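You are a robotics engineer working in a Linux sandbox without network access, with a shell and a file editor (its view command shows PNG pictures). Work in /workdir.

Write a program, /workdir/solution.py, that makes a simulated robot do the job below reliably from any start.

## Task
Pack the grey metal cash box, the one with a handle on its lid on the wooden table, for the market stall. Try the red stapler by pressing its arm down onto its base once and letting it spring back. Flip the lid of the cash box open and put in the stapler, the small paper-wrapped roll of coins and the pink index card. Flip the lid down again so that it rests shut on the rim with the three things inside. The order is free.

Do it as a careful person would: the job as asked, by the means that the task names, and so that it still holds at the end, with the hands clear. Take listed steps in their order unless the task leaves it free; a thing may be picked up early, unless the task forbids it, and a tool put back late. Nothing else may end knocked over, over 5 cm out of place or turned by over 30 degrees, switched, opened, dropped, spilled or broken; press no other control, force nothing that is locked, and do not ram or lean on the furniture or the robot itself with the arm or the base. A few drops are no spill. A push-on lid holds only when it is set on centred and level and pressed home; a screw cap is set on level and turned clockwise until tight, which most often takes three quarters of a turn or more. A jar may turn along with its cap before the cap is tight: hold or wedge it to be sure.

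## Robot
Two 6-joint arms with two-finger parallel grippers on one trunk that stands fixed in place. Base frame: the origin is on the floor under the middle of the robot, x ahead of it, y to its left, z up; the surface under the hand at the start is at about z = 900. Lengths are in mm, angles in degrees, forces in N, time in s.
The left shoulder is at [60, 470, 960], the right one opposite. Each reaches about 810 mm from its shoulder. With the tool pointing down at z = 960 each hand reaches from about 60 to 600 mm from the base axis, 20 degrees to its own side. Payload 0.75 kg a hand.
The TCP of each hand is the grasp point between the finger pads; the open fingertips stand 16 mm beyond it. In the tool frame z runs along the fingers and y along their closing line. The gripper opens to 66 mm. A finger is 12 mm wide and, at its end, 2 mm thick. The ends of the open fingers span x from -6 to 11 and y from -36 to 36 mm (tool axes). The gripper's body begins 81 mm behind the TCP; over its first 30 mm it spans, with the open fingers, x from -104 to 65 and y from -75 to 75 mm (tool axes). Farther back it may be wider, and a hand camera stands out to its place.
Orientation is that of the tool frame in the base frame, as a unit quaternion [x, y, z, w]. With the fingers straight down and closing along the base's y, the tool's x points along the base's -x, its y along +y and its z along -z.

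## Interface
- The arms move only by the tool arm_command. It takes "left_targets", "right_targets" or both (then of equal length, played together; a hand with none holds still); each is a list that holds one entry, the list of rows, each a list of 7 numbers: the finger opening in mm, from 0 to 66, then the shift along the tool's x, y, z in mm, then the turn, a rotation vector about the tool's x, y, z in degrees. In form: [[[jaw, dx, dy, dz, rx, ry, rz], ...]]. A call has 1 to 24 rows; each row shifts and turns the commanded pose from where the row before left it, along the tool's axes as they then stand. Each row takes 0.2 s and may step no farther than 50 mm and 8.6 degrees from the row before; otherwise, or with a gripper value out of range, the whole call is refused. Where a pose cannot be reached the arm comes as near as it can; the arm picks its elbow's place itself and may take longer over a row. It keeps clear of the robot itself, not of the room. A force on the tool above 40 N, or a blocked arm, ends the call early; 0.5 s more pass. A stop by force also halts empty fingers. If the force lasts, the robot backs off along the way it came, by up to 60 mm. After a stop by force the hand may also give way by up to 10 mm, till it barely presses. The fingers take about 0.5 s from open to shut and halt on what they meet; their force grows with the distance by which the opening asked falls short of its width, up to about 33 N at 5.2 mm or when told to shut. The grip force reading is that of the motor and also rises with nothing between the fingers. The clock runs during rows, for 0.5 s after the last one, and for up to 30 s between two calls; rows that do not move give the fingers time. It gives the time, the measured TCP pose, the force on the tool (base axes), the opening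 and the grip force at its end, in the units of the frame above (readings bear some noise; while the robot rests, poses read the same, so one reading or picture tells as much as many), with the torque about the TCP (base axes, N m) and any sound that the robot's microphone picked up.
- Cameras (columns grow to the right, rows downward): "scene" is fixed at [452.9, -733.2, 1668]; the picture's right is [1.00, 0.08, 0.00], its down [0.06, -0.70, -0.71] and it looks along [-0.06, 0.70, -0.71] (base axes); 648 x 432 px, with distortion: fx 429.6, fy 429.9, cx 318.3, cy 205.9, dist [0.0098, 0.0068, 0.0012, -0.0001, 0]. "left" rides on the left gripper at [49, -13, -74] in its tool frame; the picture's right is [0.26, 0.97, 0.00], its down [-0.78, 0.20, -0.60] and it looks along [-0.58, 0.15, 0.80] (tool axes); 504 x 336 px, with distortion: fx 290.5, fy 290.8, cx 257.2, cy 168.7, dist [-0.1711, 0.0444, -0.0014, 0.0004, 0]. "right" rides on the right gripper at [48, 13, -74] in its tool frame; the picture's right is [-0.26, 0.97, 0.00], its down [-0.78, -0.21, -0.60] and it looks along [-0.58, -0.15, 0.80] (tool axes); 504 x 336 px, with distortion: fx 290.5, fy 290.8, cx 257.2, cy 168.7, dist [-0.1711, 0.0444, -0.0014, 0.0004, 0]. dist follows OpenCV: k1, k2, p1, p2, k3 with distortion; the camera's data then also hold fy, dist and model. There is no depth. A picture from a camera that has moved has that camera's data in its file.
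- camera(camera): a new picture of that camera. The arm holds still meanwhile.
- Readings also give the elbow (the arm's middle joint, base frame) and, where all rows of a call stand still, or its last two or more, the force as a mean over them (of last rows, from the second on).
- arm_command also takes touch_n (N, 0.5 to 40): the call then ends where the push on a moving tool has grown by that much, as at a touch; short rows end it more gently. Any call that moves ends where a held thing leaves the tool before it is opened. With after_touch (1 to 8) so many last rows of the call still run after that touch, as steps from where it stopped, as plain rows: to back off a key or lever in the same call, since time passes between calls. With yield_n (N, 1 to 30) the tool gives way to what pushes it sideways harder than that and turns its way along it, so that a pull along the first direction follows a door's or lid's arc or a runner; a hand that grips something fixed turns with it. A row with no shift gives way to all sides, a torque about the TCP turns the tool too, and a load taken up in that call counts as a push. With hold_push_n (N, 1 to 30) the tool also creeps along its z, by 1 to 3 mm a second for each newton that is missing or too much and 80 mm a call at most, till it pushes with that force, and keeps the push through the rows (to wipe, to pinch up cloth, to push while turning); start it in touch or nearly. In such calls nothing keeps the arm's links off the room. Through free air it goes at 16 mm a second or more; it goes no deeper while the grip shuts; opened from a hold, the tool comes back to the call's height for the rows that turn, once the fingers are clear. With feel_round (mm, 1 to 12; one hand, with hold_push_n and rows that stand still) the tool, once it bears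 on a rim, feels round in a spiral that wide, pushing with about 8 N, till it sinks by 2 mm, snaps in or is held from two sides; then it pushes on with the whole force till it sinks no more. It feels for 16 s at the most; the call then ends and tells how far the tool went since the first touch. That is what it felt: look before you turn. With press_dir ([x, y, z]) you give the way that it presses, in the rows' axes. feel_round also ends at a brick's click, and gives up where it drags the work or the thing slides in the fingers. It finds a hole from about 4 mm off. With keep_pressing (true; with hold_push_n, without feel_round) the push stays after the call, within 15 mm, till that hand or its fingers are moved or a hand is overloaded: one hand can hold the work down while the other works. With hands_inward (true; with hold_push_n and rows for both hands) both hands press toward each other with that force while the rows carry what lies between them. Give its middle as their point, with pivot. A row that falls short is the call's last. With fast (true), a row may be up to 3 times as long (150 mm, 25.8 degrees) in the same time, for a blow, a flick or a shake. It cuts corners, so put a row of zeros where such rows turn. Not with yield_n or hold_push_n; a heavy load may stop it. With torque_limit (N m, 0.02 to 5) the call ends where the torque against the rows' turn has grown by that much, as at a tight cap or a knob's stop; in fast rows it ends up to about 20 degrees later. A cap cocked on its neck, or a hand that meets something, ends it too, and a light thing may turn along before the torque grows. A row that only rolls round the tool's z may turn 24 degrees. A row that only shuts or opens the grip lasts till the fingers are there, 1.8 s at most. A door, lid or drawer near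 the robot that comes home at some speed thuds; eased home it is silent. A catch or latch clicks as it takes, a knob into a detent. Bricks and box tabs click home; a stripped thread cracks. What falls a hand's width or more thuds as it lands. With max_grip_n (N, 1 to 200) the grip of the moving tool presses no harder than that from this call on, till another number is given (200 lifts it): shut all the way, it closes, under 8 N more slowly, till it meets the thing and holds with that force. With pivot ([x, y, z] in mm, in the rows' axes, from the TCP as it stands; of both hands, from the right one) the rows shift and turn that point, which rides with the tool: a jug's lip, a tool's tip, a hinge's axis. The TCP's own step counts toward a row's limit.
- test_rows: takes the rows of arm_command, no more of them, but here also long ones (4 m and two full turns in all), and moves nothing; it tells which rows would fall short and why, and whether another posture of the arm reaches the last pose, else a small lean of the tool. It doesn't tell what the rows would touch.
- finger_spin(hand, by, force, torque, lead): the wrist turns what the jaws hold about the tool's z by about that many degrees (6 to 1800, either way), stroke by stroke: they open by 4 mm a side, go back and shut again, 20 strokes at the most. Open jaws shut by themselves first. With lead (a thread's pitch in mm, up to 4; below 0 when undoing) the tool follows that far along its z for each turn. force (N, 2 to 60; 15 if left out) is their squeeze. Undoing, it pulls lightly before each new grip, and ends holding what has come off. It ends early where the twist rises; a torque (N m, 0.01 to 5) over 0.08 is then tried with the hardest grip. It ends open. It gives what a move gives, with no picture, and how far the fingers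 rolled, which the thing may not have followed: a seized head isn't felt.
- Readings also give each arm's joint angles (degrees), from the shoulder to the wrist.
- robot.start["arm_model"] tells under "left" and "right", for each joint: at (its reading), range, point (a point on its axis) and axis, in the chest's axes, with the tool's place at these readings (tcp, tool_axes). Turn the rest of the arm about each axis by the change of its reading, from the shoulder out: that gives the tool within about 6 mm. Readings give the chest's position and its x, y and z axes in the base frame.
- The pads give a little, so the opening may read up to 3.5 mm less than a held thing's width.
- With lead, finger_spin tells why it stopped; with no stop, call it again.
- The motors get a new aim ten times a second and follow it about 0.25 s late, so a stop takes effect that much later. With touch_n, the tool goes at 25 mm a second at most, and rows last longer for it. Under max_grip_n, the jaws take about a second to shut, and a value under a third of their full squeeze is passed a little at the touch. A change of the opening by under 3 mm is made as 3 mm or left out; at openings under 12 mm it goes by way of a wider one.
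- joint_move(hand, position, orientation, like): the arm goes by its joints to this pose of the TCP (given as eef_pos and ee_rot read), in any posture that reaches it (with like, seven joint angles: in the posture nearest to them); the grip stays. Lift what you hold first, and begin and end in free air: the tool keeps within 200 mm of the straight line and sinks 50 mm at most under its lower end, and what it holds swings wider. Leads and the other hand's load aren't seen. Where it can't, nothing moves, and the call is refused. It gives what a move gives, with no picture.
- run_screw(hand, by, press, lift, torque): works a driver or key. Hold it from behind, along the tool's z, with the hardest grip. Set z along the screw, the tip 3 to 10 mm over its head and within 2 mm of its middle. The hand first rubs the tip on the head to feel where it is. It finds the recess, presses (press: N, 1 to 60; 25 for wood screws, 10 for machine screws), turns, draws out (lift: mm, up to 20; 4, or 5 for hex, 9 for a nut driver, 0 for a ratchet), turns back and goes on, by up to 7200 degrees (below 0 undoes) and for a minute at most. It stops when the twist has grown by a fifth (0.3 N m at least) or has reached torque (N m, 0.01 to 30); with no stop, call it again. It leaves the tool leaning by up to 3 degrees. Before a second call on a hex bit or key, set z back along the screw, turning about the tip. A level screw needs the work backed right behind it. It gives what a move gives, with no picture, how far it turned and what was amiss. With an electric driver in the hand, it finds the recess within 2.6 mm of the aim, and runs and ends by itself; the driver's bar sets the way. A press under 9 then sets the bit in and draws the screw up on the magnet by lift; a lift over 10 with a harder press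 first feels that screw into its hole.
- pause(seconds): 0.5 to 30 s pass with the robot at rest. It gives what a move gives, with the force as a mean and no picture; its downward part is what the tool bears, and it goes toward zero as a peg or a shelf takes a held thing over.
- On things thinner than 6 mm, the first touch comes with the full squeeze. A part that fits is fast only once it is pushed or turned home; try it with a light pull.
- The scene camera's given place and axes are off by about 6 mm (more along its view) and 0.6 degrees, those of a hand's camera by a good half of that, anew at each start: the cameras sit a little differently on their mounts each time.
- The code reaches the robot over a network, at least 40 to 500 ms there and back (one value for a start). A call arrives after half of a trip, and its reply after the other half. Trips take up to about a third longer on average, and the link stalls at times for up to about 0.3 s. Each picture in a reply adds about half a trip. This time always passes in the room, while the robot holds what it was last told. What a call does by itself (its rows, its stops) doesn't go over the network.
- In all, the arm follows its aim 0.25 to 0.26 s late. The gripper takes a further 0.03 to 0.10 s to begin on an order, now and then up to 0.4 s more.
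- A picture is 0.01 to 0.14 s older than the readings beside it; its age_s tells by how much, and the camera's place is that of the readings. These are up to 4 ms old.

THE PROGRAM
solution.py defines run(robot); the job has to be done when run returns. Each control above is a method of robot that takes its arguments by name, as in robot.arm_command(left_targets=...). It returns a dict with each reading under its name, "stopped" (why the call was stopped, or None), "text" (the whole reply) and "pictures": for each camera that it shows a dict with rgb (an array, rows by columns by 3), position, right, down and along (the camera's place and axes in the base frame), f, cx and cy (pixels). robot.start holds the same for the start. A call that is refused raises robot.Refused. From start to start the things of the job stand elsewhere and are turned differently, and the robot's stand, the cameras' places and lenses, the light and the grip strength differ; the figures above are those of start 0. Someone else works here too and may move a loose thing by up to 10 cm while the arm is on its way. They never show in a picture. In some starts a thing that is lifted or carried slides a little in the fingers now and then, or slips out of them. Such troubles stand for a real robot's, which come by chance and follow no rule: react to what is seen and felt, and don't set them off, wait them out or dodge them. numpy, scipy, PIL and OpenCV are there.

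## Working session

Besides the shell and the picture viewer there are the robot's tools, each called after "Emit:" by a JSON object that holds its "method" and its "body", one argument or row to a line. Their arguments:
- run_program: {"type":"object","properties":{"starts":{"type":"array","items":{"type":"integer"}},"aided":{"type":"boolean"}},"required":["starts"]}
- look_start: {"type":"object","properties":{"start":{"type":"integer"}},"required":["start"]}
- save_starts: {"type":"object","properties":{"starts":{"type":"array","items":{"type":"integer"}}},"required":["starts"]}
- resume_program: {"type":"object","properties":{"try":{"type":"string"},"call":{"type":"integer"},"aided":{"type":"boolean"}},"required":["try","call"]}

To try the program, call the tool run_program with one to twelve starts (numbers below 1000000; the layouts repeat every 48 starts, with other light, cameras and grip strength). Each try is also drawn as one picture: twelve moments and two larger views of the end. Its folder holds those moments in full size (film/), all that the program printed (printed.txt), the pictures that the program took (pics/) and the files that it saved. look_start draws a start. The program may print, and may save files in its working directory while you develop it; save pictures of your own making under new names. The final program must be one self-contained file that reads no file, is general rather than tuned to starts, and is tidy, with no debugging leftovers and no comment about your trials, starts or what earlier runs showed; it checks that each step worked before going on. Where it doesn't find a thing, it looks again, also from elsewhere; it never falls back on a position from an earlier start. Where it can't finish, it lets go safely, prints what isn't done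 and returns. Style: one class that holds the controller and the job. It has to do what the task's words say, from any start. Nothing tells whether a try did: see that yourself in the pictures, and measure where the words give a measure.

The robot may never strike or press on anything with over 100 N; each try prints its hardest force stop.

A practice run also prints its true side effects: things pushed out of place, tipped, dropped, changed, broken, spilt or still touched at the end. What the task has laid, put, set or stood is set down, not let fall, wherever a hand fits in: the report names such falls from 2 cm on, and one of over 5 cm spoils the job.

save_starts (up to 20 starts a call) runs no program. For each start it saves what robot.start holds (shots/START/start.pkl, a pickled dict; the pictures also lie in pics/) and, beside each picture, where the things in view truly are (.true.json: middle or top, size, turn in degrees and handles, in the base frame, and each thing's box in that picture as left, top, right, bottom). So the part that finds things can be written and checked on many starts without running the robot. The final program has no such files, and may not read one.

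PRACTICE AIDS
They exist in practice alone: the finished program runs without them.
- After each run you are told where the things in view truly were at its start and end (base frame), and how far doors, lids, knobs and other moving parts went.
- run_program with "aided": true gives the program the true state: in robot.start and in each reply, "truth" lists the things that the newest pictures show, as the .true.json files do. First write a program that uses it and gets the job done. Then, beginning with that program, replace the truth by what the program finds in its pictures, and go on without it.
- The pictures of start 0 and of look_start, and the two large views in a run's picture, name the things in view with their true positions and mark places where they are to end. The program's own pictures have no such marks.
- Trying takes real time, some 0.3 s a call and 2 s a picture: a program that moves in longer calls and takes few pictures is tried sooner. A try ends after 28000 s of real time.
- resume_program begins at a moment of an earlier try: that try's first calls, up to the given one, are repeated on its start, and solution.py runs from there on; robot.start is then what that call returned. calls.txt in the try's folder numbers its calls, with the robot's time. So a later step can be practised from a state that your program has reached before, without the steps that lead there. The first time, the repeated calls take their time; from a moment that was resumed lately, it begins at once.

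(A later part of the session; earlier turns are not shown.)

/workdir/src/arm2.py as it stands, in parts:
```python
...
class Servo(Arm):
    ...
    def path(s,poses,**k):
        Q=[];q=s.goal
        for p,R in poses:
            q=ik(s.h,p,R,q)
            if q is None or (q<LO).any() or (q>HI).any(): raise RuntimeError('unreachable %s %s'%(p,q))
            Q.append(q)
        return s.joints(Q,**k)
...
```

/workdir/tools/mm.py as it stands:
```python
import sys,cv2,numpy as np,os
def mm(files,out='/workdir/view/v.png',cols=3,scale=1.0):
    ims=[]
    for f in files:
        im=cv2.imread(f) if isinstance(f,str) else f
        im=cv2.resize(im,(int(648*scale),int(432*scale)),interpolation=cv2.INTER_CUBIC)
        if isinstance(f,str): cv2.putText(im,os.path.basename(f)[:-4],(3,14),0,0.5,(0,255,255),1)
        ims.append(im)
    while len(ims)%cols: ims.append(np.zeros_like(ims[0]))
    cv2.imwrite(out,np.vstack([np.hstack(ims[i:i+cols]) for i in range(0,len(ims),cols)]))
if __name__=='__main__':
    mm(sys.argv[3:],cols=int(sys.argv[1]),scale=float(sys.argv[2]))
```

Emit:
{"method": "run_program", "body": {
  "starts": [133,134,136,137,138,139,141,142,143,144,145,146]
}}

```text
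start 133: the program ran to its end; ended at 557 s after 326 calls; force stops 0; side effects: none; picture: runs/053_start133/film.png
truly, at the start (base frame, mm): stapler arm middle [350.0, 46.0, 941.0], turned to -0.0 degrees (shut 0.0, open 9.0); cash box lid middle [547.0, -130.0, 976.0], turned to -0.0 degrees (shut 0.0, open 105.0); stapler middle [350.0, 45.0, 916.0], turned 109.0 degrees; cash box middle [545.0, -130.0, 926.0], turned 91.0 degrees; coin roll middle [327.0, -241.0, 912.0], turned 23.0 degrees; index card middle [337.0, 275.0, 901.0], turned 59.0 degrees; rubber stamp middle [350.0, -380.0, 939.0], turned 90.0 degrees; postal scale middle [420.0, -610.0, 909.0], turned -90.0 degrees; postal scale tare button middle [334.0, -665.0, 919.0], slid to -0.0 (shut 0.0, open 2.0); microwave door middle [6.0, -708.0, 1001.0], turned to 0.0 degrees (shut 0.0, open 100.0); badge press ram middle [705.0, -310.0, 1046.0], slid to -0.0 (shut 0.0, open 75.0)
truly, at the end (base frame, mm): cash box lid middle [544.0, -132.0, 976.0], turned to -0.0 degrees (shut 0.0, open 105.0); cash box middle [542.0, -132.0, 926.0], turned 91.0 degrees; index card middle [548.0, -128.0, 905.0], turned 106.0 degrees; rubber stamp middle [350.0, -380.0, 939.0], turned 90.0 degrees; postal scale middle [420.0, -610.0, 909.0], turned -90.0 degrees; postal scale tare button middle [334.0, -665.0, 919.0], slid to -0.0 (shut 0.0, open 2.0); microwave door middle [6.0, -708.0, 1001.0], turned to 0.0 degrees (shut 0.0, open 100.0)
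truly, parts that move: stapler arm turns from 0 (shut) to 9 (open) degrees: -0 at the start, -0 to 9 on the way, -0 at the end; cash box lid turns from 0 (shut) to 105 (open) degrees: -0 at the start, -0 to 105 on the way, -0 at the end; postal scale tare button slides from 0 (shut) to 2 (open) mm: -0 at the start, -0 to -0 on the way, -0 at the end; microwave door turns from 0 (shut) to 100 (open) degrees: 0 at the start, 0 to 0 on the way, 0 at the end; badge press ram slides from 0 (shut) to 75 (open) mm: -0 at the start, -0 to -0 on the way, -0 at the end; binding punch punch lever turns from 0 (shut) to 70 (open) degrees: -0 at the start, -0 to -0 on the way, -0 at the end; badge press hand lever turns from 0 (shut) to 85 (open) degrees: -0 at the start, -0 to -0 on the way, -0 at the end

start 134: the program ran to its end; ended at 444 s after 240 calls; force stops 0; side effects: none; picture: runs/053_start134/film.png
truly, at the start (base frame, mm): stapler arm middle [365.0, 107.0, 941.0], turned to -0.0 degrees (shut 0.0, open 9.0); cash box lid middle [560.0, -113.0, 976.0], turned to -0.0 degrees (shut 0.0, open 105.0); stapler middle [364.0, 107.0, 916.0], turned -15.0 degrees; cash box middle [561.0, -111.0, 926.0], turned -16.0 degrees; coin roll middle [324.0, -178.0, 912.0], turned 6.0 degrees; index card middle [376.0, 238.0, 901.0], turned 133.0 degrees; rubber stamp middle [350.0, -386.0, 939.0], turned 90.0 degrees; postal scale middle [420.0, -710.0, 909.0], turned -90.0 degrees; postal scale tare button middle [334.0, -765.0, 919.0], slid to -0.0 (shut 0.0, open 2.0); badge press ram middle [705.0, -316.0, 1046.0], slid to -0.0 (shut 0.0, open 75.0)
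truly, at the end (base frame, mm): stapler arm middle [518.0, -79.0, 947.0], turned to -0.0 degrees (shut 0.0, open 9.0); cash box lid middle [565.0, -96.0, 976.0], turned to -0.0 degrees (shut 0.0, open 105.0); stapler middle [520.0, -77.0, 922.0], turned -146.0 degrees; cash box middle [566.0, -94.0, 926.0], turned -18.0 degrees; index card middle [573.0, -77.0, 905.0], turned 142.0 degrees; rubber stamp middle [350.0, -386.0, 939.0], turned 90.0 degrees; postal scale middle [420.0, -710.0, 909.0], turned -90.0 degrees; postal scale tare button middle [334.0, -765.0, 919.0], slid to -0.0 (shut 0.0, open 2.0); badge press ram middle [705.0, -316.0, 1046.0], slid to -0.0 (shut 0.0, open 75.0)
truly, parts that move: stapler arm turns from 0 (shut) to 9 (open) degrees: -0 at the start, -0 to 9 on the way, -0 at the end; cash box lid turns from 0 (shut) to 105 (open) degrees: -0 at the start, -0 to 105 on the way, -0 at the end; postal scale tare button slides from 0 (shut) to 2 (open) mm: -0 at the start, -0 to -0 on the way, -0 at the end; badge press ram slides from 0 (shut) to 75 (open) mm: -0 at the start, -0 to -0 on the way, -0 at the end; badge press hand lever turns from 0 (shut) to 85 (open) degrees: -0 at the start, -0 to -0 on the way, -0 at the end; binding punch punch lever turns from 0 (shut) to 70 (open) degrees: -0 at the start, -0 to -0 on the way, -0 at the end

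start 136: the program ran to its end; ended at 374 s after 218 calls; force stops 0; side effects: none; picture: runs/053_start136/film.png
truly, at the start (base frame, mm): stapler arm middle [374.0, 110.0, 941.0], turned to -0.0 degrees (shut 0.0, open 9.0); cash box lid middle [503.0, -60.0, 976.0], turned to -0.0 degrees (shut 0.0, open 105.0); stapler middle [374.0, 111.0, 916.0], turned -87.0 degrees; cash box middle [505.0, -60.0, 926.0], turned -90.0 degrees; coin roll middle [358.0, -24.0, 912.0], turned 2.0 degrees; index card middle [416.0, 378.0, 901.0], turned 125.0 degrees; postal scale middle [420.0, -610.0, 909.0], turned -90.0 degrees; rubber stamp middle [350.0, -270.0, 939.0], turned 90.0 degrees; postal scale tare button middle [334.0, -665.0, 919.0], slid to -0.0 (shut 0.0, open 2.0); microwave door middle [6.0, -708.0, 1001.0], turned to 0.0 degrees (shut 0.0, open 100.0)
truly, at the end (base frame, mm): stapler arm middle [510.0, -18.0, 947.0], turned to -0.0 degrees (shut 0.0, open 9.0); cash box lid middle [516.0, -61.0, 976.0], turned to -0.0 degrees (shut 0.0, open 105.0); stapler middle [510.0, -17.0, 922.0], turned -61.0 degrees; cash box middle [518.0, -61.0, 926.0], turned -89.0 degrees; coin roll middle [508.0, -111.0, 916.0], turned 5.0 degrees; index card middle [515.0, -34.0, 905.0], turned 42.0 degrees; postal scale tare button middle [334.0, -665.0, 919.0], slid to -0.0 (shut 0.0, open 2.0); postal scale middle [420.0, -610.0, 909.0], turned -90.0 degrees; rubber stamp middle [350.0, -270.0, 939.0], turned 90.0 degrees; microwave door middle [6.0, -708.0, 1001.0], turned to 0.0 degrees (shut 0.0, open 100.0)
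truly, parts that move: stapler arm turns from 0 (shut) to 9 (open) degrees: -0 at the start, -0 to 9 on the way, -0 at the end; cash box lid turns from 0 (shut) to 105 (open) degrees: -0 at the start, -0 to 105 on the way, -0 at the end; postal scale tare button slides from 0 (shut) to 2 (open) mm: -0 at the start, -0 to -0 on the way, -0 at the end; microwave door turns from 0 (shut) to 100 (open) degrees: 0 at the start, 0 to 0 on the way, 0 at the end; badge press ram slides from 0 (shut) to 75 (open) mm: -0 at the start, -0 to -0 on the way, -0 at the end; badge press hand lever turns from 0 (shut) to 85 (open) degrees: -0 at the start, -0 to -0 on the way, -0 at the end; safe one key slides from 0 (shut) to 2 (open) mm: -0 at the start, -0 to -0 on the way, -0 at the end; binding punch punch lever turns from 0 (shut) to 70 (open) degrees: -0 at the start, -0 to -0 on the way, -0 at the end

start 137: the program ran to its end; ended at 721 s after 408 calls; force stops 0; side effects: none; picture: runs/053_start137/film.png
truly, at the start (base frame, mm): stapler arm middle [397.0, 196.0, 941.0], turned to -0.0 degrees (shut 0.0, open 9.0); cash box lid middle [529.0, -86.0, 976.0], turned to -0.0 degrees (shut 0.0, open 105.0); stapler middle [396.0, 196.0, 916.0], turned -7.0 degrees; cash box middle [527.0, -86.0, 926.0], turned 92.0 degrees; coin roll middle [334.0, -13.0, 912.0], turned 47.0 degrees; index card middle [356.0, 324.0, 901.0], turned -121.0 degrees; rubber stamp middle [350.0, -272.0, 939.0], turned 90.0 degrees; postal scale middle [420.0, -610.0, 909.0], turned -90.0 degrees; postal scale tare button middle [334.0, -665.0, 919.0], slid to -0.0 (shut 0.0, open 2.0); microwave door middle [6.0, -708.0, 1001.0], turned to 0.0 degrees (shut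 0.0, open 100.0)
truly, at the end (base frame, mm): cash box lid middle [529.0, -87.0, 976.0], turned to -0.0 degrees (shut 0.0, open 105.0); cash box middle [527.0, -88.0, 926.0], turned 93.0 degrees; index card middle [542.0, -79.0, 905.0], turned -77.0 degrees; postal scale middle [420.0, -610.0, 909.0], turned -90.0 degrees; postal scale tare button middle [334.0, -665.0, 919.0], slid to -0.0 (shut 0.0, open 2.0); rubber stamp middle [350.0, -272.0, 939.0], turned 90.0 degrees; microwave door middle [6.0, -708.0, 1001.0], turned to 0.0 degrees (shut 0.0, open 100.0)
truly, parts that move: stapler arm turns from 0 (shut) to 9 (open) degrees: -0 at the start, -0 to 9 on the way, -0 at the end; cash box lid turns from 0 (shut) to 105 (open) degrees: -0 at the start, -0 to 105 on the way, -0 at the end; postal scale tare button slides from 0 (shut) to 2 (open) mm: -0 at the start, -0 to -0 on the way, -0 at the end; microwave door turns from 0 (shut) to 100 (open) degrees: 0 at the start, 0 to 0 on the way, 0 at the end; binding punch punch lever turns from 0 (shut) to 70 (open) degrees: -0 at the start, -0 to -0 on the way, -0 at the end; badge press ram slides from 0 (shut) to 75 (open) mm: -0 at the start, -0 to -0 on the way, -0 at the end; badge press hand lever turns from 0 (shut) to 85 (open) degrees: -0 at the start, -0 to -0 on the way, -0 at the end; top filing cabinet drawer slides from 0 (shut) to 535 (open) mm: 0 at the start, 0 to 0 on the way, 0 at the end
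Could not yet try the stapler: the stapler does not show where it was.
Could not yet try the stapler: the stapler has been moved.
Could not yet open the lid: the lid did not come up.
Could not yet open the lid: the lid fell shut again.

start 138: the program ran to its end; ended at 496 s after 290 calls; force stops 0; side effects: none; picture: runs/053_start138/film.png
truly, at the start (base frame, mm): stapler arm middle [359.0, 213.0, 941.0], turned to -0.0 degrees (shut 0.0, open 9.0); cash box lid middle [471.0, 22.0, 976.0], turned to -0.0 degrees (shut 0.0, open 105.0); stapler middle [358.0, 213.0, 916.0], turned -14.0 degrees; cash box middle [471.0, 20.0, 926.0], turned 175.0 degrees; coin roll middle [388.0, -133.0, 912.0], turned 147.0 degrees; index card middle [411.0, 386.0, 901.0], turned -19.0 degrees; rubber stamp middle [350.0, -280.0, 939.0], turned 90.0 degrees; postal scale middle [420.0, -610.0, 909.0], turned -90.0 degrees; postal scale tare button middle [334.0, -665.0, 919.0], slid to -0.0 (shut 0.0, open 2.0)
truly, at the end (base frame, mm): cash box lid middle [470.0, 5.0, 976.0], turned to -0.0 degrees (shut 0.0, open 105.0); cash box middle [470.0, 3.0, 926.0], turned 177.0 degrees; rubber stamp middle [350.0, -280.0, 939.0], turned 90.0 degrees; postal scale tare button middle [334.0, -665.0, 919.0], slid to -0.0 (shut 0.0, open 2.0); postal scale middle [420.0, -610.0, 909.0], turned -90.0 degrees; microwave door middle [6.0, -708.0, 1001.0], turned to 0.0 degrees (shut 0.0, open 100.0)
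truly, parts that move: stapler arm turns from 0 (shut) to 9 (open) degrees: -0 at the start, -0 to 9 on the way, -0 at the end; cash box lid turns from 0 (shut) to 105 (open) degrees: -0 at the start, -0 to 105 on the way, -0 at the end; postal scale tare button slides from 0 (shut) to 2 (open) mm: -0 at the start, -0 to -0 on the way, -0 at the end; badge press ram slides from 0 (shut) to 75 (open) mm: -0 at the start, -0 to -0 on the way, -0 at the end; badge press hand lever turns from 0 (shut) to 85 (open) degrees: -0 at the start, -0 to -0 on the way, -0 at the end; safe one key slides from 0 (shut) to 2 (open) mm: -0 at the start, -0 to -0 on the way, -0 at the end; safe two key slides from 0 (shut) to 2 (open) mm: -0 at the start, -0 to -0 on the way, -0 at the end; safe three key slides from 0 (shut) to 2 (open) mm: -0 at the start, -0 to -0 on the way, -0 at the end

start 139: the program ran to its end; ended at 395 s after 199 calls; force stops 0; side effects: none; picture: runs/053_start139/film.png
truly, at the start (base frame, mm): stapler arm middle [358.0, 65.0, 941.0], turned to -0.0 degrees (shut 0.0, open 9.0); cash box lid middle [525.0, -130.0, 976.0], turned to -0.0 degrees (shut 0.0, open 105.0); stapler middle [358.0, 64.0, 916.0], turned 100.0 degrees; cash box middle [527.0, -130.0, 926.0], turned -94.0 degrees; coin roll middle [328.0, -144.0, 912.0], turned -51.0 degrees; index card middle [355.0, 237.0, 901.0], turned -39.0 degrees; rubber stamp middle [350.0, -377.0, 939.0], turned 90.0 degrees; postal scale middle [420.0, -710.0, 909.0], turned -90.0 degrees; postal scale tare button middle [334.0, -765.0, 919.0], slid to -0.0 (shut 0.0, open 2.0)
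truly, at the end (base frame, mm): stapler arm middle [518.0, -99.0, 947.0], turned to -0.0 degrees (shut 0.0, open 9.0); cash box lid middle [530.0, -128.0, 976.0], turned to -0.0 degrees (shut 0.0, open 105.0); stapler middle [518.0, -101.0, 922.0], turned 80.0 degrees; cash box middle [532.0, -129.0, 926.0], turned -95.0 degrees; index card middle [540.0, -142.0, 905.0], turned -91.0 degrees; rubber stamp middle [350.0, -377.0, 939.0], turned 90.0 degrees; postal scale middle [420.0, -710.0, 909.0], turned -90.0 degrees; postal scale tare button middle [334.0, -765.0, 919.0], slid to -0.0 (shut 0.0, open 2.0); badge press ram middle [705.0, -307.0, 1046.0], slid to -0.0 (shut 0.0, open 75.0)
truly, parts that move: stapler arm turns from 0 (shut) to 9 (open) degrees: -0 at the start, -0 to 9 on the way, -0 at the end; cash box lid turns from 0 (shut) to 105 (open) degrees: -0 at the start, -0 to 105 on the way, -0 at the end; postal scale tare button slides from 0 (shut) to 2 (open) mm: -0 at the start, -0 to -0 on the way, -0 at the end; badge press ram slides from 0 (shut) to 75 (open) mm: -0 at the start, -0 to -0 on the way, -0 at the end; badge press hand lever turns from 0 (shut) to 85 (open) degrees: -0 at the start, -0 to -0 on the way, -0 at the end; safe three key slides from 0 (shut) to 2 (open) mm: -0 at the start, -0 to -0 on the way, -0 at the end; safe two key slides from 0 (shut) to 2 (open) mm: -0 at the start, -0 to -0 on the way, -0 at the end; binding punch punch lever turns from 0 (shut) to 70 (open) degrees: -0 at the start, -0 to -0 on the way, -0 at the end

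start 141: the program ran to its end; ended at 649 s after 374 calls; force stops 3, the hardest at 52 N; side effects: none; picture: runs/053_start141/film.png
truly, at the start (base frame, mm): stapler arm middle [362.0, 40.0, 941.0], turned to -0.0 degrees (shut 0.0, open 9.0); cash box lid middle [616.0, -113.0, 976.0], turned to -0.0 degrees (shut 0.0, open 105.0); stapler middle [363.0, 39.0, 916.0], turned 135.0 degrees; cash box middle [615.0, -111.0, 926.0], turned 18.0 degrees; coin roll middle [332.0, -297.0, 912.0], turned -140.0 degrees; index card middle [407.0, 243.0, 901.0], turned 20.0 degrees; rubber stamp middle [350.0, -377.0, 939.0], turned 90.0 degrees; postal scale middle [420.0, -710.0, 909.0], turned -90.0 degrees; postal scale tare button middle [334.0, -765.0, 919.0], slid to -0.0 (shut 0.0, open 2.0); badge press ram middle [705.0, -307.0, 1046.0], slid to -0.0 (shut 0.0, open 75.0)
truly, at the end (base frame, mm): stapler arm middle [591.0, -111.0, 947.0], turned to -0.0 degrees (shut 0.0, open 9.0); cash box lid middle [607.0, -87.0, 976.0], turned to -0.0 degrees (shut 0.0, open 105.0); stapler middle [590.0, -112.0, 922.0], turned 19.0 degrees; cash box middle [606.0, -85.0, 926.0], turned 20.0 degrees; coin roll middle [561.0, -66.0, 919.0], turned 16.0 degrees; index card middle [603.0, -76.0, 905.0], turned 2.0 degrees; rubber stamp middle [350.0, -377.0, 939.0], turned 90.0 degrees; postal scale middle [420.0, -710.0, 909.0], turned -90.0 degrees; postal scale tare button middle [334.0, -765.0, 919.0], slid to -0.0 (shut 0.0, open 2.0)
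truly, parts that move: stapler arm turns from 0 (shut) to 9 (open) degrees: -0 at the start, -0 to 9 on the way, -0 at the end; cash box lid turns from 0 (shut) to 105 (open) degrees: -0 at the start, -0 to 105 on the way, -0 at the end; postal scale tare button slides from 0 (shut) to 2 (open) mm: -0 at the start, -0 to -0 on the way, -0 at the end; badge press ram slides from 0 (shut) to 75 (open) mm: -0 at the start, -0 to -0 on the way, 0 at the end; binding punch punch lever turns from 0 (shut) to 70 (open) degrees: -0 at the start, -0 to -0 on the way, -0 at the end; badge press hand lever turns from 0 (shut) to 85 (open) degrees: -0 at the start, -0 to -0 on the way, -0 at the end
Could not yet open the lid: stopped in row 4 (right hand): the force on the tool passed its limit at 52 N (the readings are from after the stop); the commanded pose is now the measured one.
Could not yet open the lid: stopped in row 4 (right hand): the force on the tool passed its limit at 40 N (the readings are from after the stop); the commanded pose is now the measured one.
Could not yet open the lid: the lid did not come up.
Could not yet open the lid: stopped in row 4 (right hand): the force on the tool passed its limit at 49 N (the readings are from after the stop); the commanded pose is now the measured one.
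Could not yet open the lid: the lid did not come up.

start 142: the program ran to its end; ended at 638 s after 283 calls; force stops 0; side effects: none; picture: runs/053_start142/film.png
truly, at the start (base frame, mm): stapler arm middle [421.0, 172.0, 941.0], turned to -0.0 degrees (shut 0.0, open 9.0); cash box lid middle [559.0, -2.0, 976.0], turned to -0.0 degrees (shut 0.0, open 105.0); stapler middle [420.0, 172.0, 916.0], turned 0.0 degrees; cash box middle [560.0, -4.0, 926.0], turned -157.0 degrees; coin roll middle [370.0, -171.0, 912.0], turned -71.0 degrees; index card middle [418.0, 277.0, 901.0], turned -127.0 degrees; rubber stamp middle [350.0, -278.0, 939.0], turned 90.0 degrees; postal scale middle [420.0, -610.0, 909.0], turned -90.0 degrees; postal scale tare button middle [334.0, -665.0, 919.0], slid to -0.0 (shut 0.0, open 2.0); microwave door middle [6.0, -708.0, 1001.0], turned to 0.0 degrees (shut 0.0, open 100.0)
truly, at the end (base frame, mm): stapler arm middle [587.0, 19.0, 947.0], turned to -0.0 degrees (shut 0.0, open 9.0); cash box lid middle [556.0, -2.0, 976.0], turned to -0.0 degrees (shut 0.0, open 105.0); cash box middle [557.0, -4.0, 926.0], turned -156.0 degrees; coin roll middle [511.0, 3.0, 916.0], turned -77.0 degrees; index card middle [591.0, -2.0, 905.0], turned 114.0 degrees; postal scale middle [420.0, -610.0, 909.0], turned -90.0 degrees; rubber stamp middle [350.0, -278.0, 939.0], turned 90.0 degrees; postal scale tare button middle [334.0, -665.0, 919.0], slid to -0.0 (shut 0.0, open 2.0); microwave door middle [6.0, -708.0, 1001.0], turned to 0.0 degrees (shut 0.0, open 100.0)
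truly, parts that move: stapler arm turns from 0 (shut) to 9 (open) degrees: -0 at the start, -0 to 9 on the way, -0 at the end; cash box lid turns from 0 (shut) to 105 (open) degrees: -0 at the start, -0 to 105 on the way, -0 at the end; postal scale tare button slides from 0 (shut) to 2 (open) mm: -0 at the start, -0 to -0 on the way, -0 at the end; microwave door turns from 0 (shut) to 100 (open) degrees: 0 at the start, 0 to 0 on the way, 0 at the end; badge press ram slides from 0 (shut) to 75 (open) mm: -0 at the start, -0 to -0 on the way, -0 at the end; badge press hand lever turns from 0 (shut) to 85 (open) degrees: -0 at the start, -0 to -0 on the way, -0 at the end; binding punch punch lever turns from 0 (shut) to 70 (open) degrees: -0 at the start, -0 to -0 on the way, -0 at the end; safe two key slides from 0 (shut) to 2 (open) mm: -0 at the start, -0 to -0 on the way, -0 at the end
Could not yet put the coin roll in: the coin roll has been moved.

start 143: the program ran to its end; ended at 534 s after 314 calls; force stops 0; side effects: none; picture: runs/053_start143/film.png
truly, at the start (base frame, mm): stapler arm middle [330.0, -48.0, 941.0], turned to -0.0 degrees (shut 0.0, open 9.0); cash box lid middle [602.0, -209.0, 976.0], turned to -0.0 degrees (shut 0.0, open 105.0); stapler middle [330.0, -49.0, 916.0], turned 79.0 degrees; cash box middle [602.0, -211.0, 926.0], turned 174.0 degrees; coin roll middle [372.0, -366.0, 912.0], turned -36.0 degrees; index card middle [356.0, 181.0, 901.0], turned 149.0 degrees; rubber stamp middle [350.0, -480.0, 939.0], turned 90.0 degrees; postal scale middle [420.0, -710.0, 909.0], turned -90.0 degrees; postal scale tare button middle [334.0, -765.0, 919.0], slid to -0.0 (shut 0.0, open 2.0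); badge press ram middle [705.0, -410.0, 1046.0], slid to -0.0 (shut 0.0, open 75.0)
truly, at the end (base frame, mm): cash box lid middle [594.0, -208.0, 976.0], turned to -0.0 degrees (shut 0.0, open 105.0); cash box middle [594.0, -211.0, 926.0], turned 175.0 degrees; index card middle [586.0, -235.0, 905.0], turned 4.0 degrees; rubber stamp middle [350.0, -480.0, 939.0], turned 90.0 degrees; postal scale middle [420.0, -710.0, 909.0], turned -90.0 degrees; postal scale tare button middle [334.0, -765.0, 919.0], slid to -0.0 (shut 0.0, open 2.0); badge press ram middle [705.0, -410.0, 1046.0], slid to -0.0 (shut 0.0, open 75.0)
truly, parts that move: stapler arm turns from 0 (shut) to 9 (open) degrees: -0 at the start, -0 to 9 on the way, -0 at the end; cash box lid turns from 0 (shut) to 105 (open) degrees: -0 at the start, -0 to 105 on the way, -0 at the end; postal scale tare button slides from 0 (shut) to 2 (open) mm: -0 at the start, -0 to -0 on the way, -0 at the end; badge press ram slides from 0 (shut) to 75 (open) mm: -0 at the start, -0 to -0 on the way, -0 at the end; badge press hand lever turns from 0 (shut) to 85 (open) degrees: -0 at the start, -0 to -0 on the way, -0 at the end; binding punch punch lever turns from 0 (shut) to 70 (open) degrees: -0 at the start, -0 to -0 on the way, -0 at the end
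Could not yet open the lid: the cash box has been moved.
Could not yet open the lid: the lid fell shut again.

start 144: the program ran to its end; ended at 510 s after 304 calls; force stops 0; side effects: none; picture: runs/053_start144/film.png
truly, at the start (base frame, mm): stapler arm middle [383.0, -23.0, 941.0], turned to -0.0 degrees (shut 0.0, open 9.0); cash box lid middle [549.0, -227.0, 976.0], turned to -0.0 degrees (shut 0.0, open 105.0); stapler middle [382.0, -22.0, 916.0], turned -33.0 degrees; cash box middle [549.0, -229.0, 926.0], turned -177.0 degrees; coin roll middle [319.0, -398.0, 912.0], turned -97.0 degrees; index card middle [384.0, 185.0, 901.0], turned 127.0 degrees; rubber stamp middle [350.0, -480.0, 939.0], turned 90.0 degrees; postal scale middle [420.0, -710.0, 909.0], turned -90.0 degrees; postal scale tare button middle [334.0, -765.0, 919.0], slid to -0.0 (shut 0.0, open 2.0); badge press ram middle [705.0, -410.0, 1046.0], slid to -0.0 (shut 0.0, open 75.0)
truly, at the end (base frame, mm): stapler arm middle [525.0, -218.0, 946.0], turned to -0.0 degrees (shut 0.0, open 9.0); cash box lid middle [548.0, -237.0, 976.0], turned to -0.0 degrees (shut 0.0, open 105.0); stapler middle [527.0, -220.0, 921.0], turned -162.0 degrees; cash box middle [548.0, -239.0, 926.0], turned -178.0 degrees; index card middle [565.0, -258.0, 905.0], turned 20.0 degrees; rubber stamp middle [350.0, -480.0, 939.0], turned 90.0 degrees; postal scale middle [420.0, -710.0, 909.0], turned -90.0 degrees; postal scale tare button middle [334.0, -765.0, 919.0], slid to -0.0 (shut 0.0, open 2.0); badge press ram middle [705.0, -410.0, 1046.0], slid to -0.0 (shut 0.0, open 75.0)
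truly, parts that move: stapler arm turns from 0 (shut) to 9 (open) degrees: -0 at the start, -0 to 9 on the way, -0 at the end; cash box lid turns from 0 (shut) to 105 (open) degrees: -0 at the start, -0 to 105 on the way, -0 at the end; postal scale tare button slides from 0 (shut) to 2 (open) mm: -0 at the start, -0 to -0 on the way, -0 at the end; badge press ram slides from 0 (shut) to 75 (open) mm: -0 at the start, -0 to -0 on the way, -0 at the end; safe three key slides from 0 (shut) to 2 (open) mm: -0 at the start, -0 to -0 on the way, -0 at the end; safe two key slides from 0 (shut) to 2 (open) mm: -0 at the start, -0 to -0 on the way, -0 at the end; safe one key slides from 0 (shut) to 2 (open) mm: -0 at the start, -0 to -0 on the way, -0 at the end; binding punch punch lever turns from 0 (shut) to 70 (open) degrees: -0 at the start, -0 to -0 on the way, -0 at the end

start 145: the program ran to its end; ended at 488 s after 283 calls; force stops 0; side effects: none; picture: runs/053_start145/film.png
truly, at the start (base frame, mm): stapler arm middle [349.0, 147.0, 941.0], turned to -0.0 degrees (shut 0.0, open 9.0); cash box lid middle [492.0, -11.0, 976.0], turned to -0.0 degrees (shut 0.0, open 105.0); stapler middle [350.0, 147.0, 916.0], turned 163.0 degrees; cash box middle [492.0, -13.0, 926.0], turned 172.0 degrees; coin roll middle [417.0, -268.0, 912.0], turned -51.0 degrees; index card middle [331.0, 347.0, 901.0], turned 110.0 degrees; rubber stamp middle [350.0, -281.0, 939.0], turned 90.0 degrees; postal scale middle [420.0, -610.0, 909.0], turned -90.0 degrees; postal scale tare button middle [334.0, -665.0, 919.0], slid to -0.0 (shut 0.0, open 2.0)
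truly, at the end (base frame, mm): cash box lid middle [489.0, -16.0, 976.0], turned to -0.0 degrees (shut 0.0, open 105.0); cash box middle [489.0, -19.0, 926.0], turned 172.0 degrees; rubber stamp middle [350.0, -281.0, 939.0], turned 90.0 degrees; postal scale middle [420.0, -610.0, 909.0], turned -90.0 degrees; postal scale tare button middle [334.0, -665.0, 919.0], slid to -0.0 (shut 0.0, open 2.0); microwave door middle [6.0, -708.0, 1001.0], turned to 0.0 degrees (shut 0.0, open 100.0)
truly, parts that move: stapler arm turns from 0 (shut) to 9 (open) degrees: -0 at the start, -0 to 9 on the way, -0 at the end; cash box lid turns from 0 (shut) to 105 (open) degrees: -0 at the start, -0 to 105 on the way, -0 at the end; postal scale tare button slides from 0 (shut) to 2 (open) mm: -0 at the start, -0 to -0 on the way, -0 at the end; binding punch punch lever turns from 0 (shut) to 70 (open) degrees: -0 at the start, -0 to -0 on the way, -0 at the end; microwave door turns from 0 (shut) to 100 (open) degrees: 0 at the start, 0 to 0 on the way, 0 at the end; badge press ram slides from 0 (shut) to 75 (open) mm: -0 at the start, -0 to -0 on the way, -0 at the end; badge press hand lever turns from 0 (shut) to 85 (open) degrees: -0 at the start, -0 to -0 on the way, -0 at the end; safe one key slides from 0 (shut) to 2 (open) mm: -0 at the start, -0 to -0 on the way, -0 at the end

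start 146: the program ran to its end; ended at 561 s after 324 calls; force stops 0; side effects: none; picture: runs/053_start146/film.png
truly, at the start (base frame, mm): stapler arm middle [436.0, 232.0, 941.0], turned to -0.0 degrees (shut 0.0, open 9.0); cash box lid middle [534.0, 51.0, 976.0], turned to -0.0 degrees (shut 0.0, open 105.0); stapler middle [435.0, 232.0, 916.0], turned -9.0 degrees; cash box middle [534.0, 53.0, 926.0], turned 3.0 degrees; coin roll middle [361.0, 6.0, 912.0], turned 94.0 degrees; index card middle [442.0, 423.0, 901.0], turned 43.0 degrees; postal scale tare button middle [384.0, -615.0, 919.0], slid to -0.0 (shut 0.0, open 2.0); postal scale middle [470.0, -560.0, 909.0], turned -90.0 degrees; microwave door middle [56.0, -658.0, 1001.0], turned to 0.0 degrees (shut 0.0, open 100.0); rubber stamp middle [400.0, -217.0, 939.0], turned 90.0 degrees; outgoing parcel middle [500.0, -800.0, 934.0], turned 90.0 degrees
truly, at the end (base frame, mm): cash box lid middle [534.0, 51.0, 976.0], turned to -0.0 degrees (shut 0.0, open 105.0); cash box middle [533.0, 53.0, 926.0], turned 2.0 degrees; postal scale tare button middle [384.0, -615.0, 919.0], slid to -0.0 (shut 0.0, open 2.0); postal scale middle [470.0, -560.0, 909.0], turned -90.0 degrees; microwave door middle [56.0, -658.0, 1001.0], turned to 0.0 degrees (shut 0.0, open 100.0); rubber stamp middle [400.0, -217.0, 939.0], turned 90.0 degrees; outgoing parcel middle [500.0, -800.0, 934.0], turned 90.0 degrees
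truly, parts that move: stapler arm turns from 0 (shut) to 9 (open) degrees: -0 at the start, -0 to 9 on the way, -0 at the end; cash box lid turns from 0 (shut) to 105 (open) degrees: -0 at the start, -0 to 105 on the way, -0 at the end; postal scale tare button slides from 0 (shut) to 2 (open) mm: -0 at the start, -0 to -0 on the way, -0 at the end; microwave door turns from 0 (shut) to 100 (open) degrees: 0 at the start, 0 to 0 on the way, 0 at the end; badge press ram slides from 0 (shut) to 75 (open) mm: -0 at the start, -0 to -0 on the way, -0 at the end; badge press hand lever turns from 0 (shut) to 85 (open) degrees: -0 at the start, -0 to -0 on the way, -0 at the end; safe two key slides from 0 (shut) to 2 (open) mm: -0 at the start, -0 to -0 on the way, -0 at the end; safe one key slides from 0 (shut) to 2 (open) mm: -0 at the start, -0 to -0 on the way, -0 at the end
```

```bash
cd /workdir/tools; cat ends.py; python3 ends.py 053; ls ../runs/053_start141; grep -l "Not done" ../runs/053_*/printed.txt
```

```text
"""ends.py RUN -> view/v.png: per try the last good look into the open box, and the film's last moment"""
import sys,os,glob,cv2,numpy as np
from mm import mm
ims=[]
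for run in sorted((r for r in os.listdir('/workdir/runs') if r[:3]==sys.argv[1]),key=lambda r:int(r[9:])):
    got=[]
    for f in sorted(glob.glob(f'/workdir/runs/{run}/pics/*t.png'),key=lambda f:-int(os.path.basename(f).split('_')[0])):
        im=cv2.imread(f); b,g,r=np.moveaxis(np.log(im+6.),-1,0)
        red=((r-g>0.8)&(abs(g-b)<0.22)).sum(); pink=((r-g>0.35)&(r-g<0.75)&(b-g>0.05)).sum()
        if red>500 and pink>100: got.append((red+pink,f,im))
        if len(got)==2: break
    _,f,im=max(got,key=lambda a:a[0]); cv2.putText(im,run[9:]+':'+os.path.basename(f)[:3],(3,24),0,0.9,(0,255,255),2)
    ims+=[im,cv2.imread(sorted(glob.glob(f'/workdir/runs/{run}/film/*.png'))[-1])]
mm(ims,cols=6,scale=0.48)
calls.txt
film
film.png
pics
printed.txt
solution.py
```

View /workdir/view/v.png

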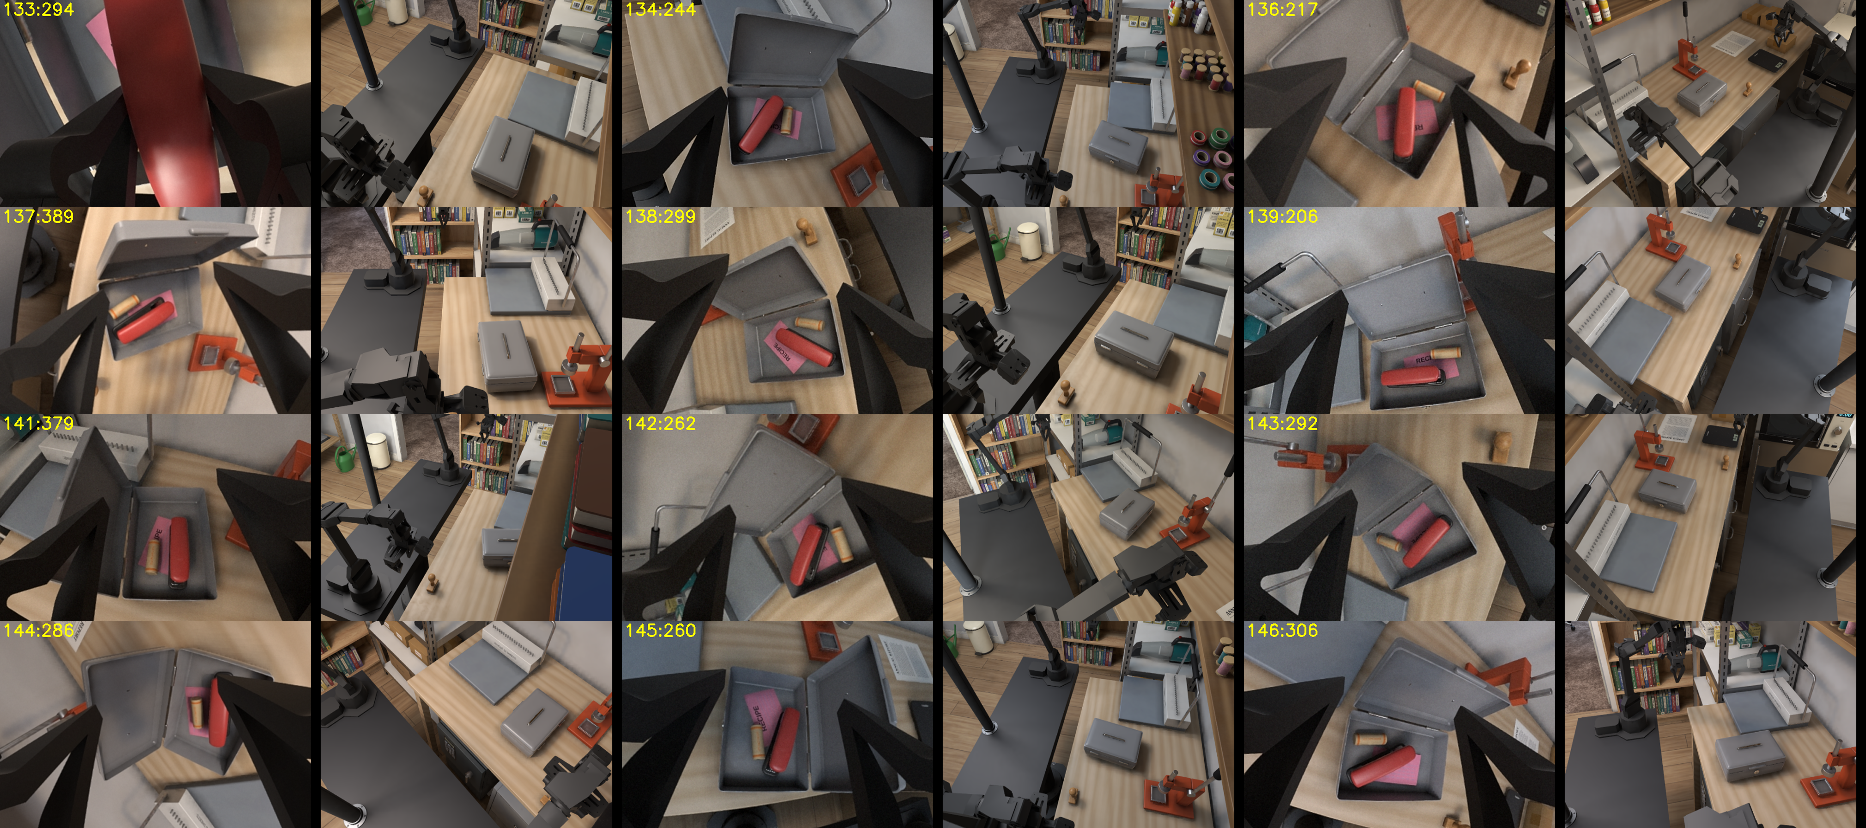

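```bash
cd /workdir/tools; ls ../runs/053_start133/pics/*.png | tail -24 | xargs -n1 basename | tr '\n' ' '; echo; python3 - <<'E'
import glob,os,cv2
from mm import mm
fs=[f for f in sorted(glob.glob('/workdir/runs/053_start133/pics/*.png')) if 294<int(os.path.basename(f).split('_')[0])][:8]
ims=[]
for f in fs:
    im=cv2.imread(f); cv2.putText(im,os.path.basename(f),(3,24),0,0.9,(0,255,255),2); ims.append(im)
mm(ims,cols=4,scale=0.7)
E
grep -n -i "stop\|fast" ../runs/053_start141/calls.txt | cut -c1-260 | head -30; sed -n 1,5p ../runs/053_start141/calls.txt | cut -c1-200
```

```text
263_scene.png 272_right.png 273_scene.png 276_right.png 280_right.png 283_right.png 286_right.png 289_right.png 294_right.png 295_scene.png 307_right.png 308_scene.png 311_right.png 312_scene.png 315_right.png 316_scene.png 330_right.png 331_scene.png 333_right.png 334_scene.png 337_right.png 338_scene.png 356_right.png 357_scene.png 
1 1.0 s joint_move
2 1.9 s joint_move
3 2.1 s camera
4 6.5 s arm_command
5 6.7 s camera
```

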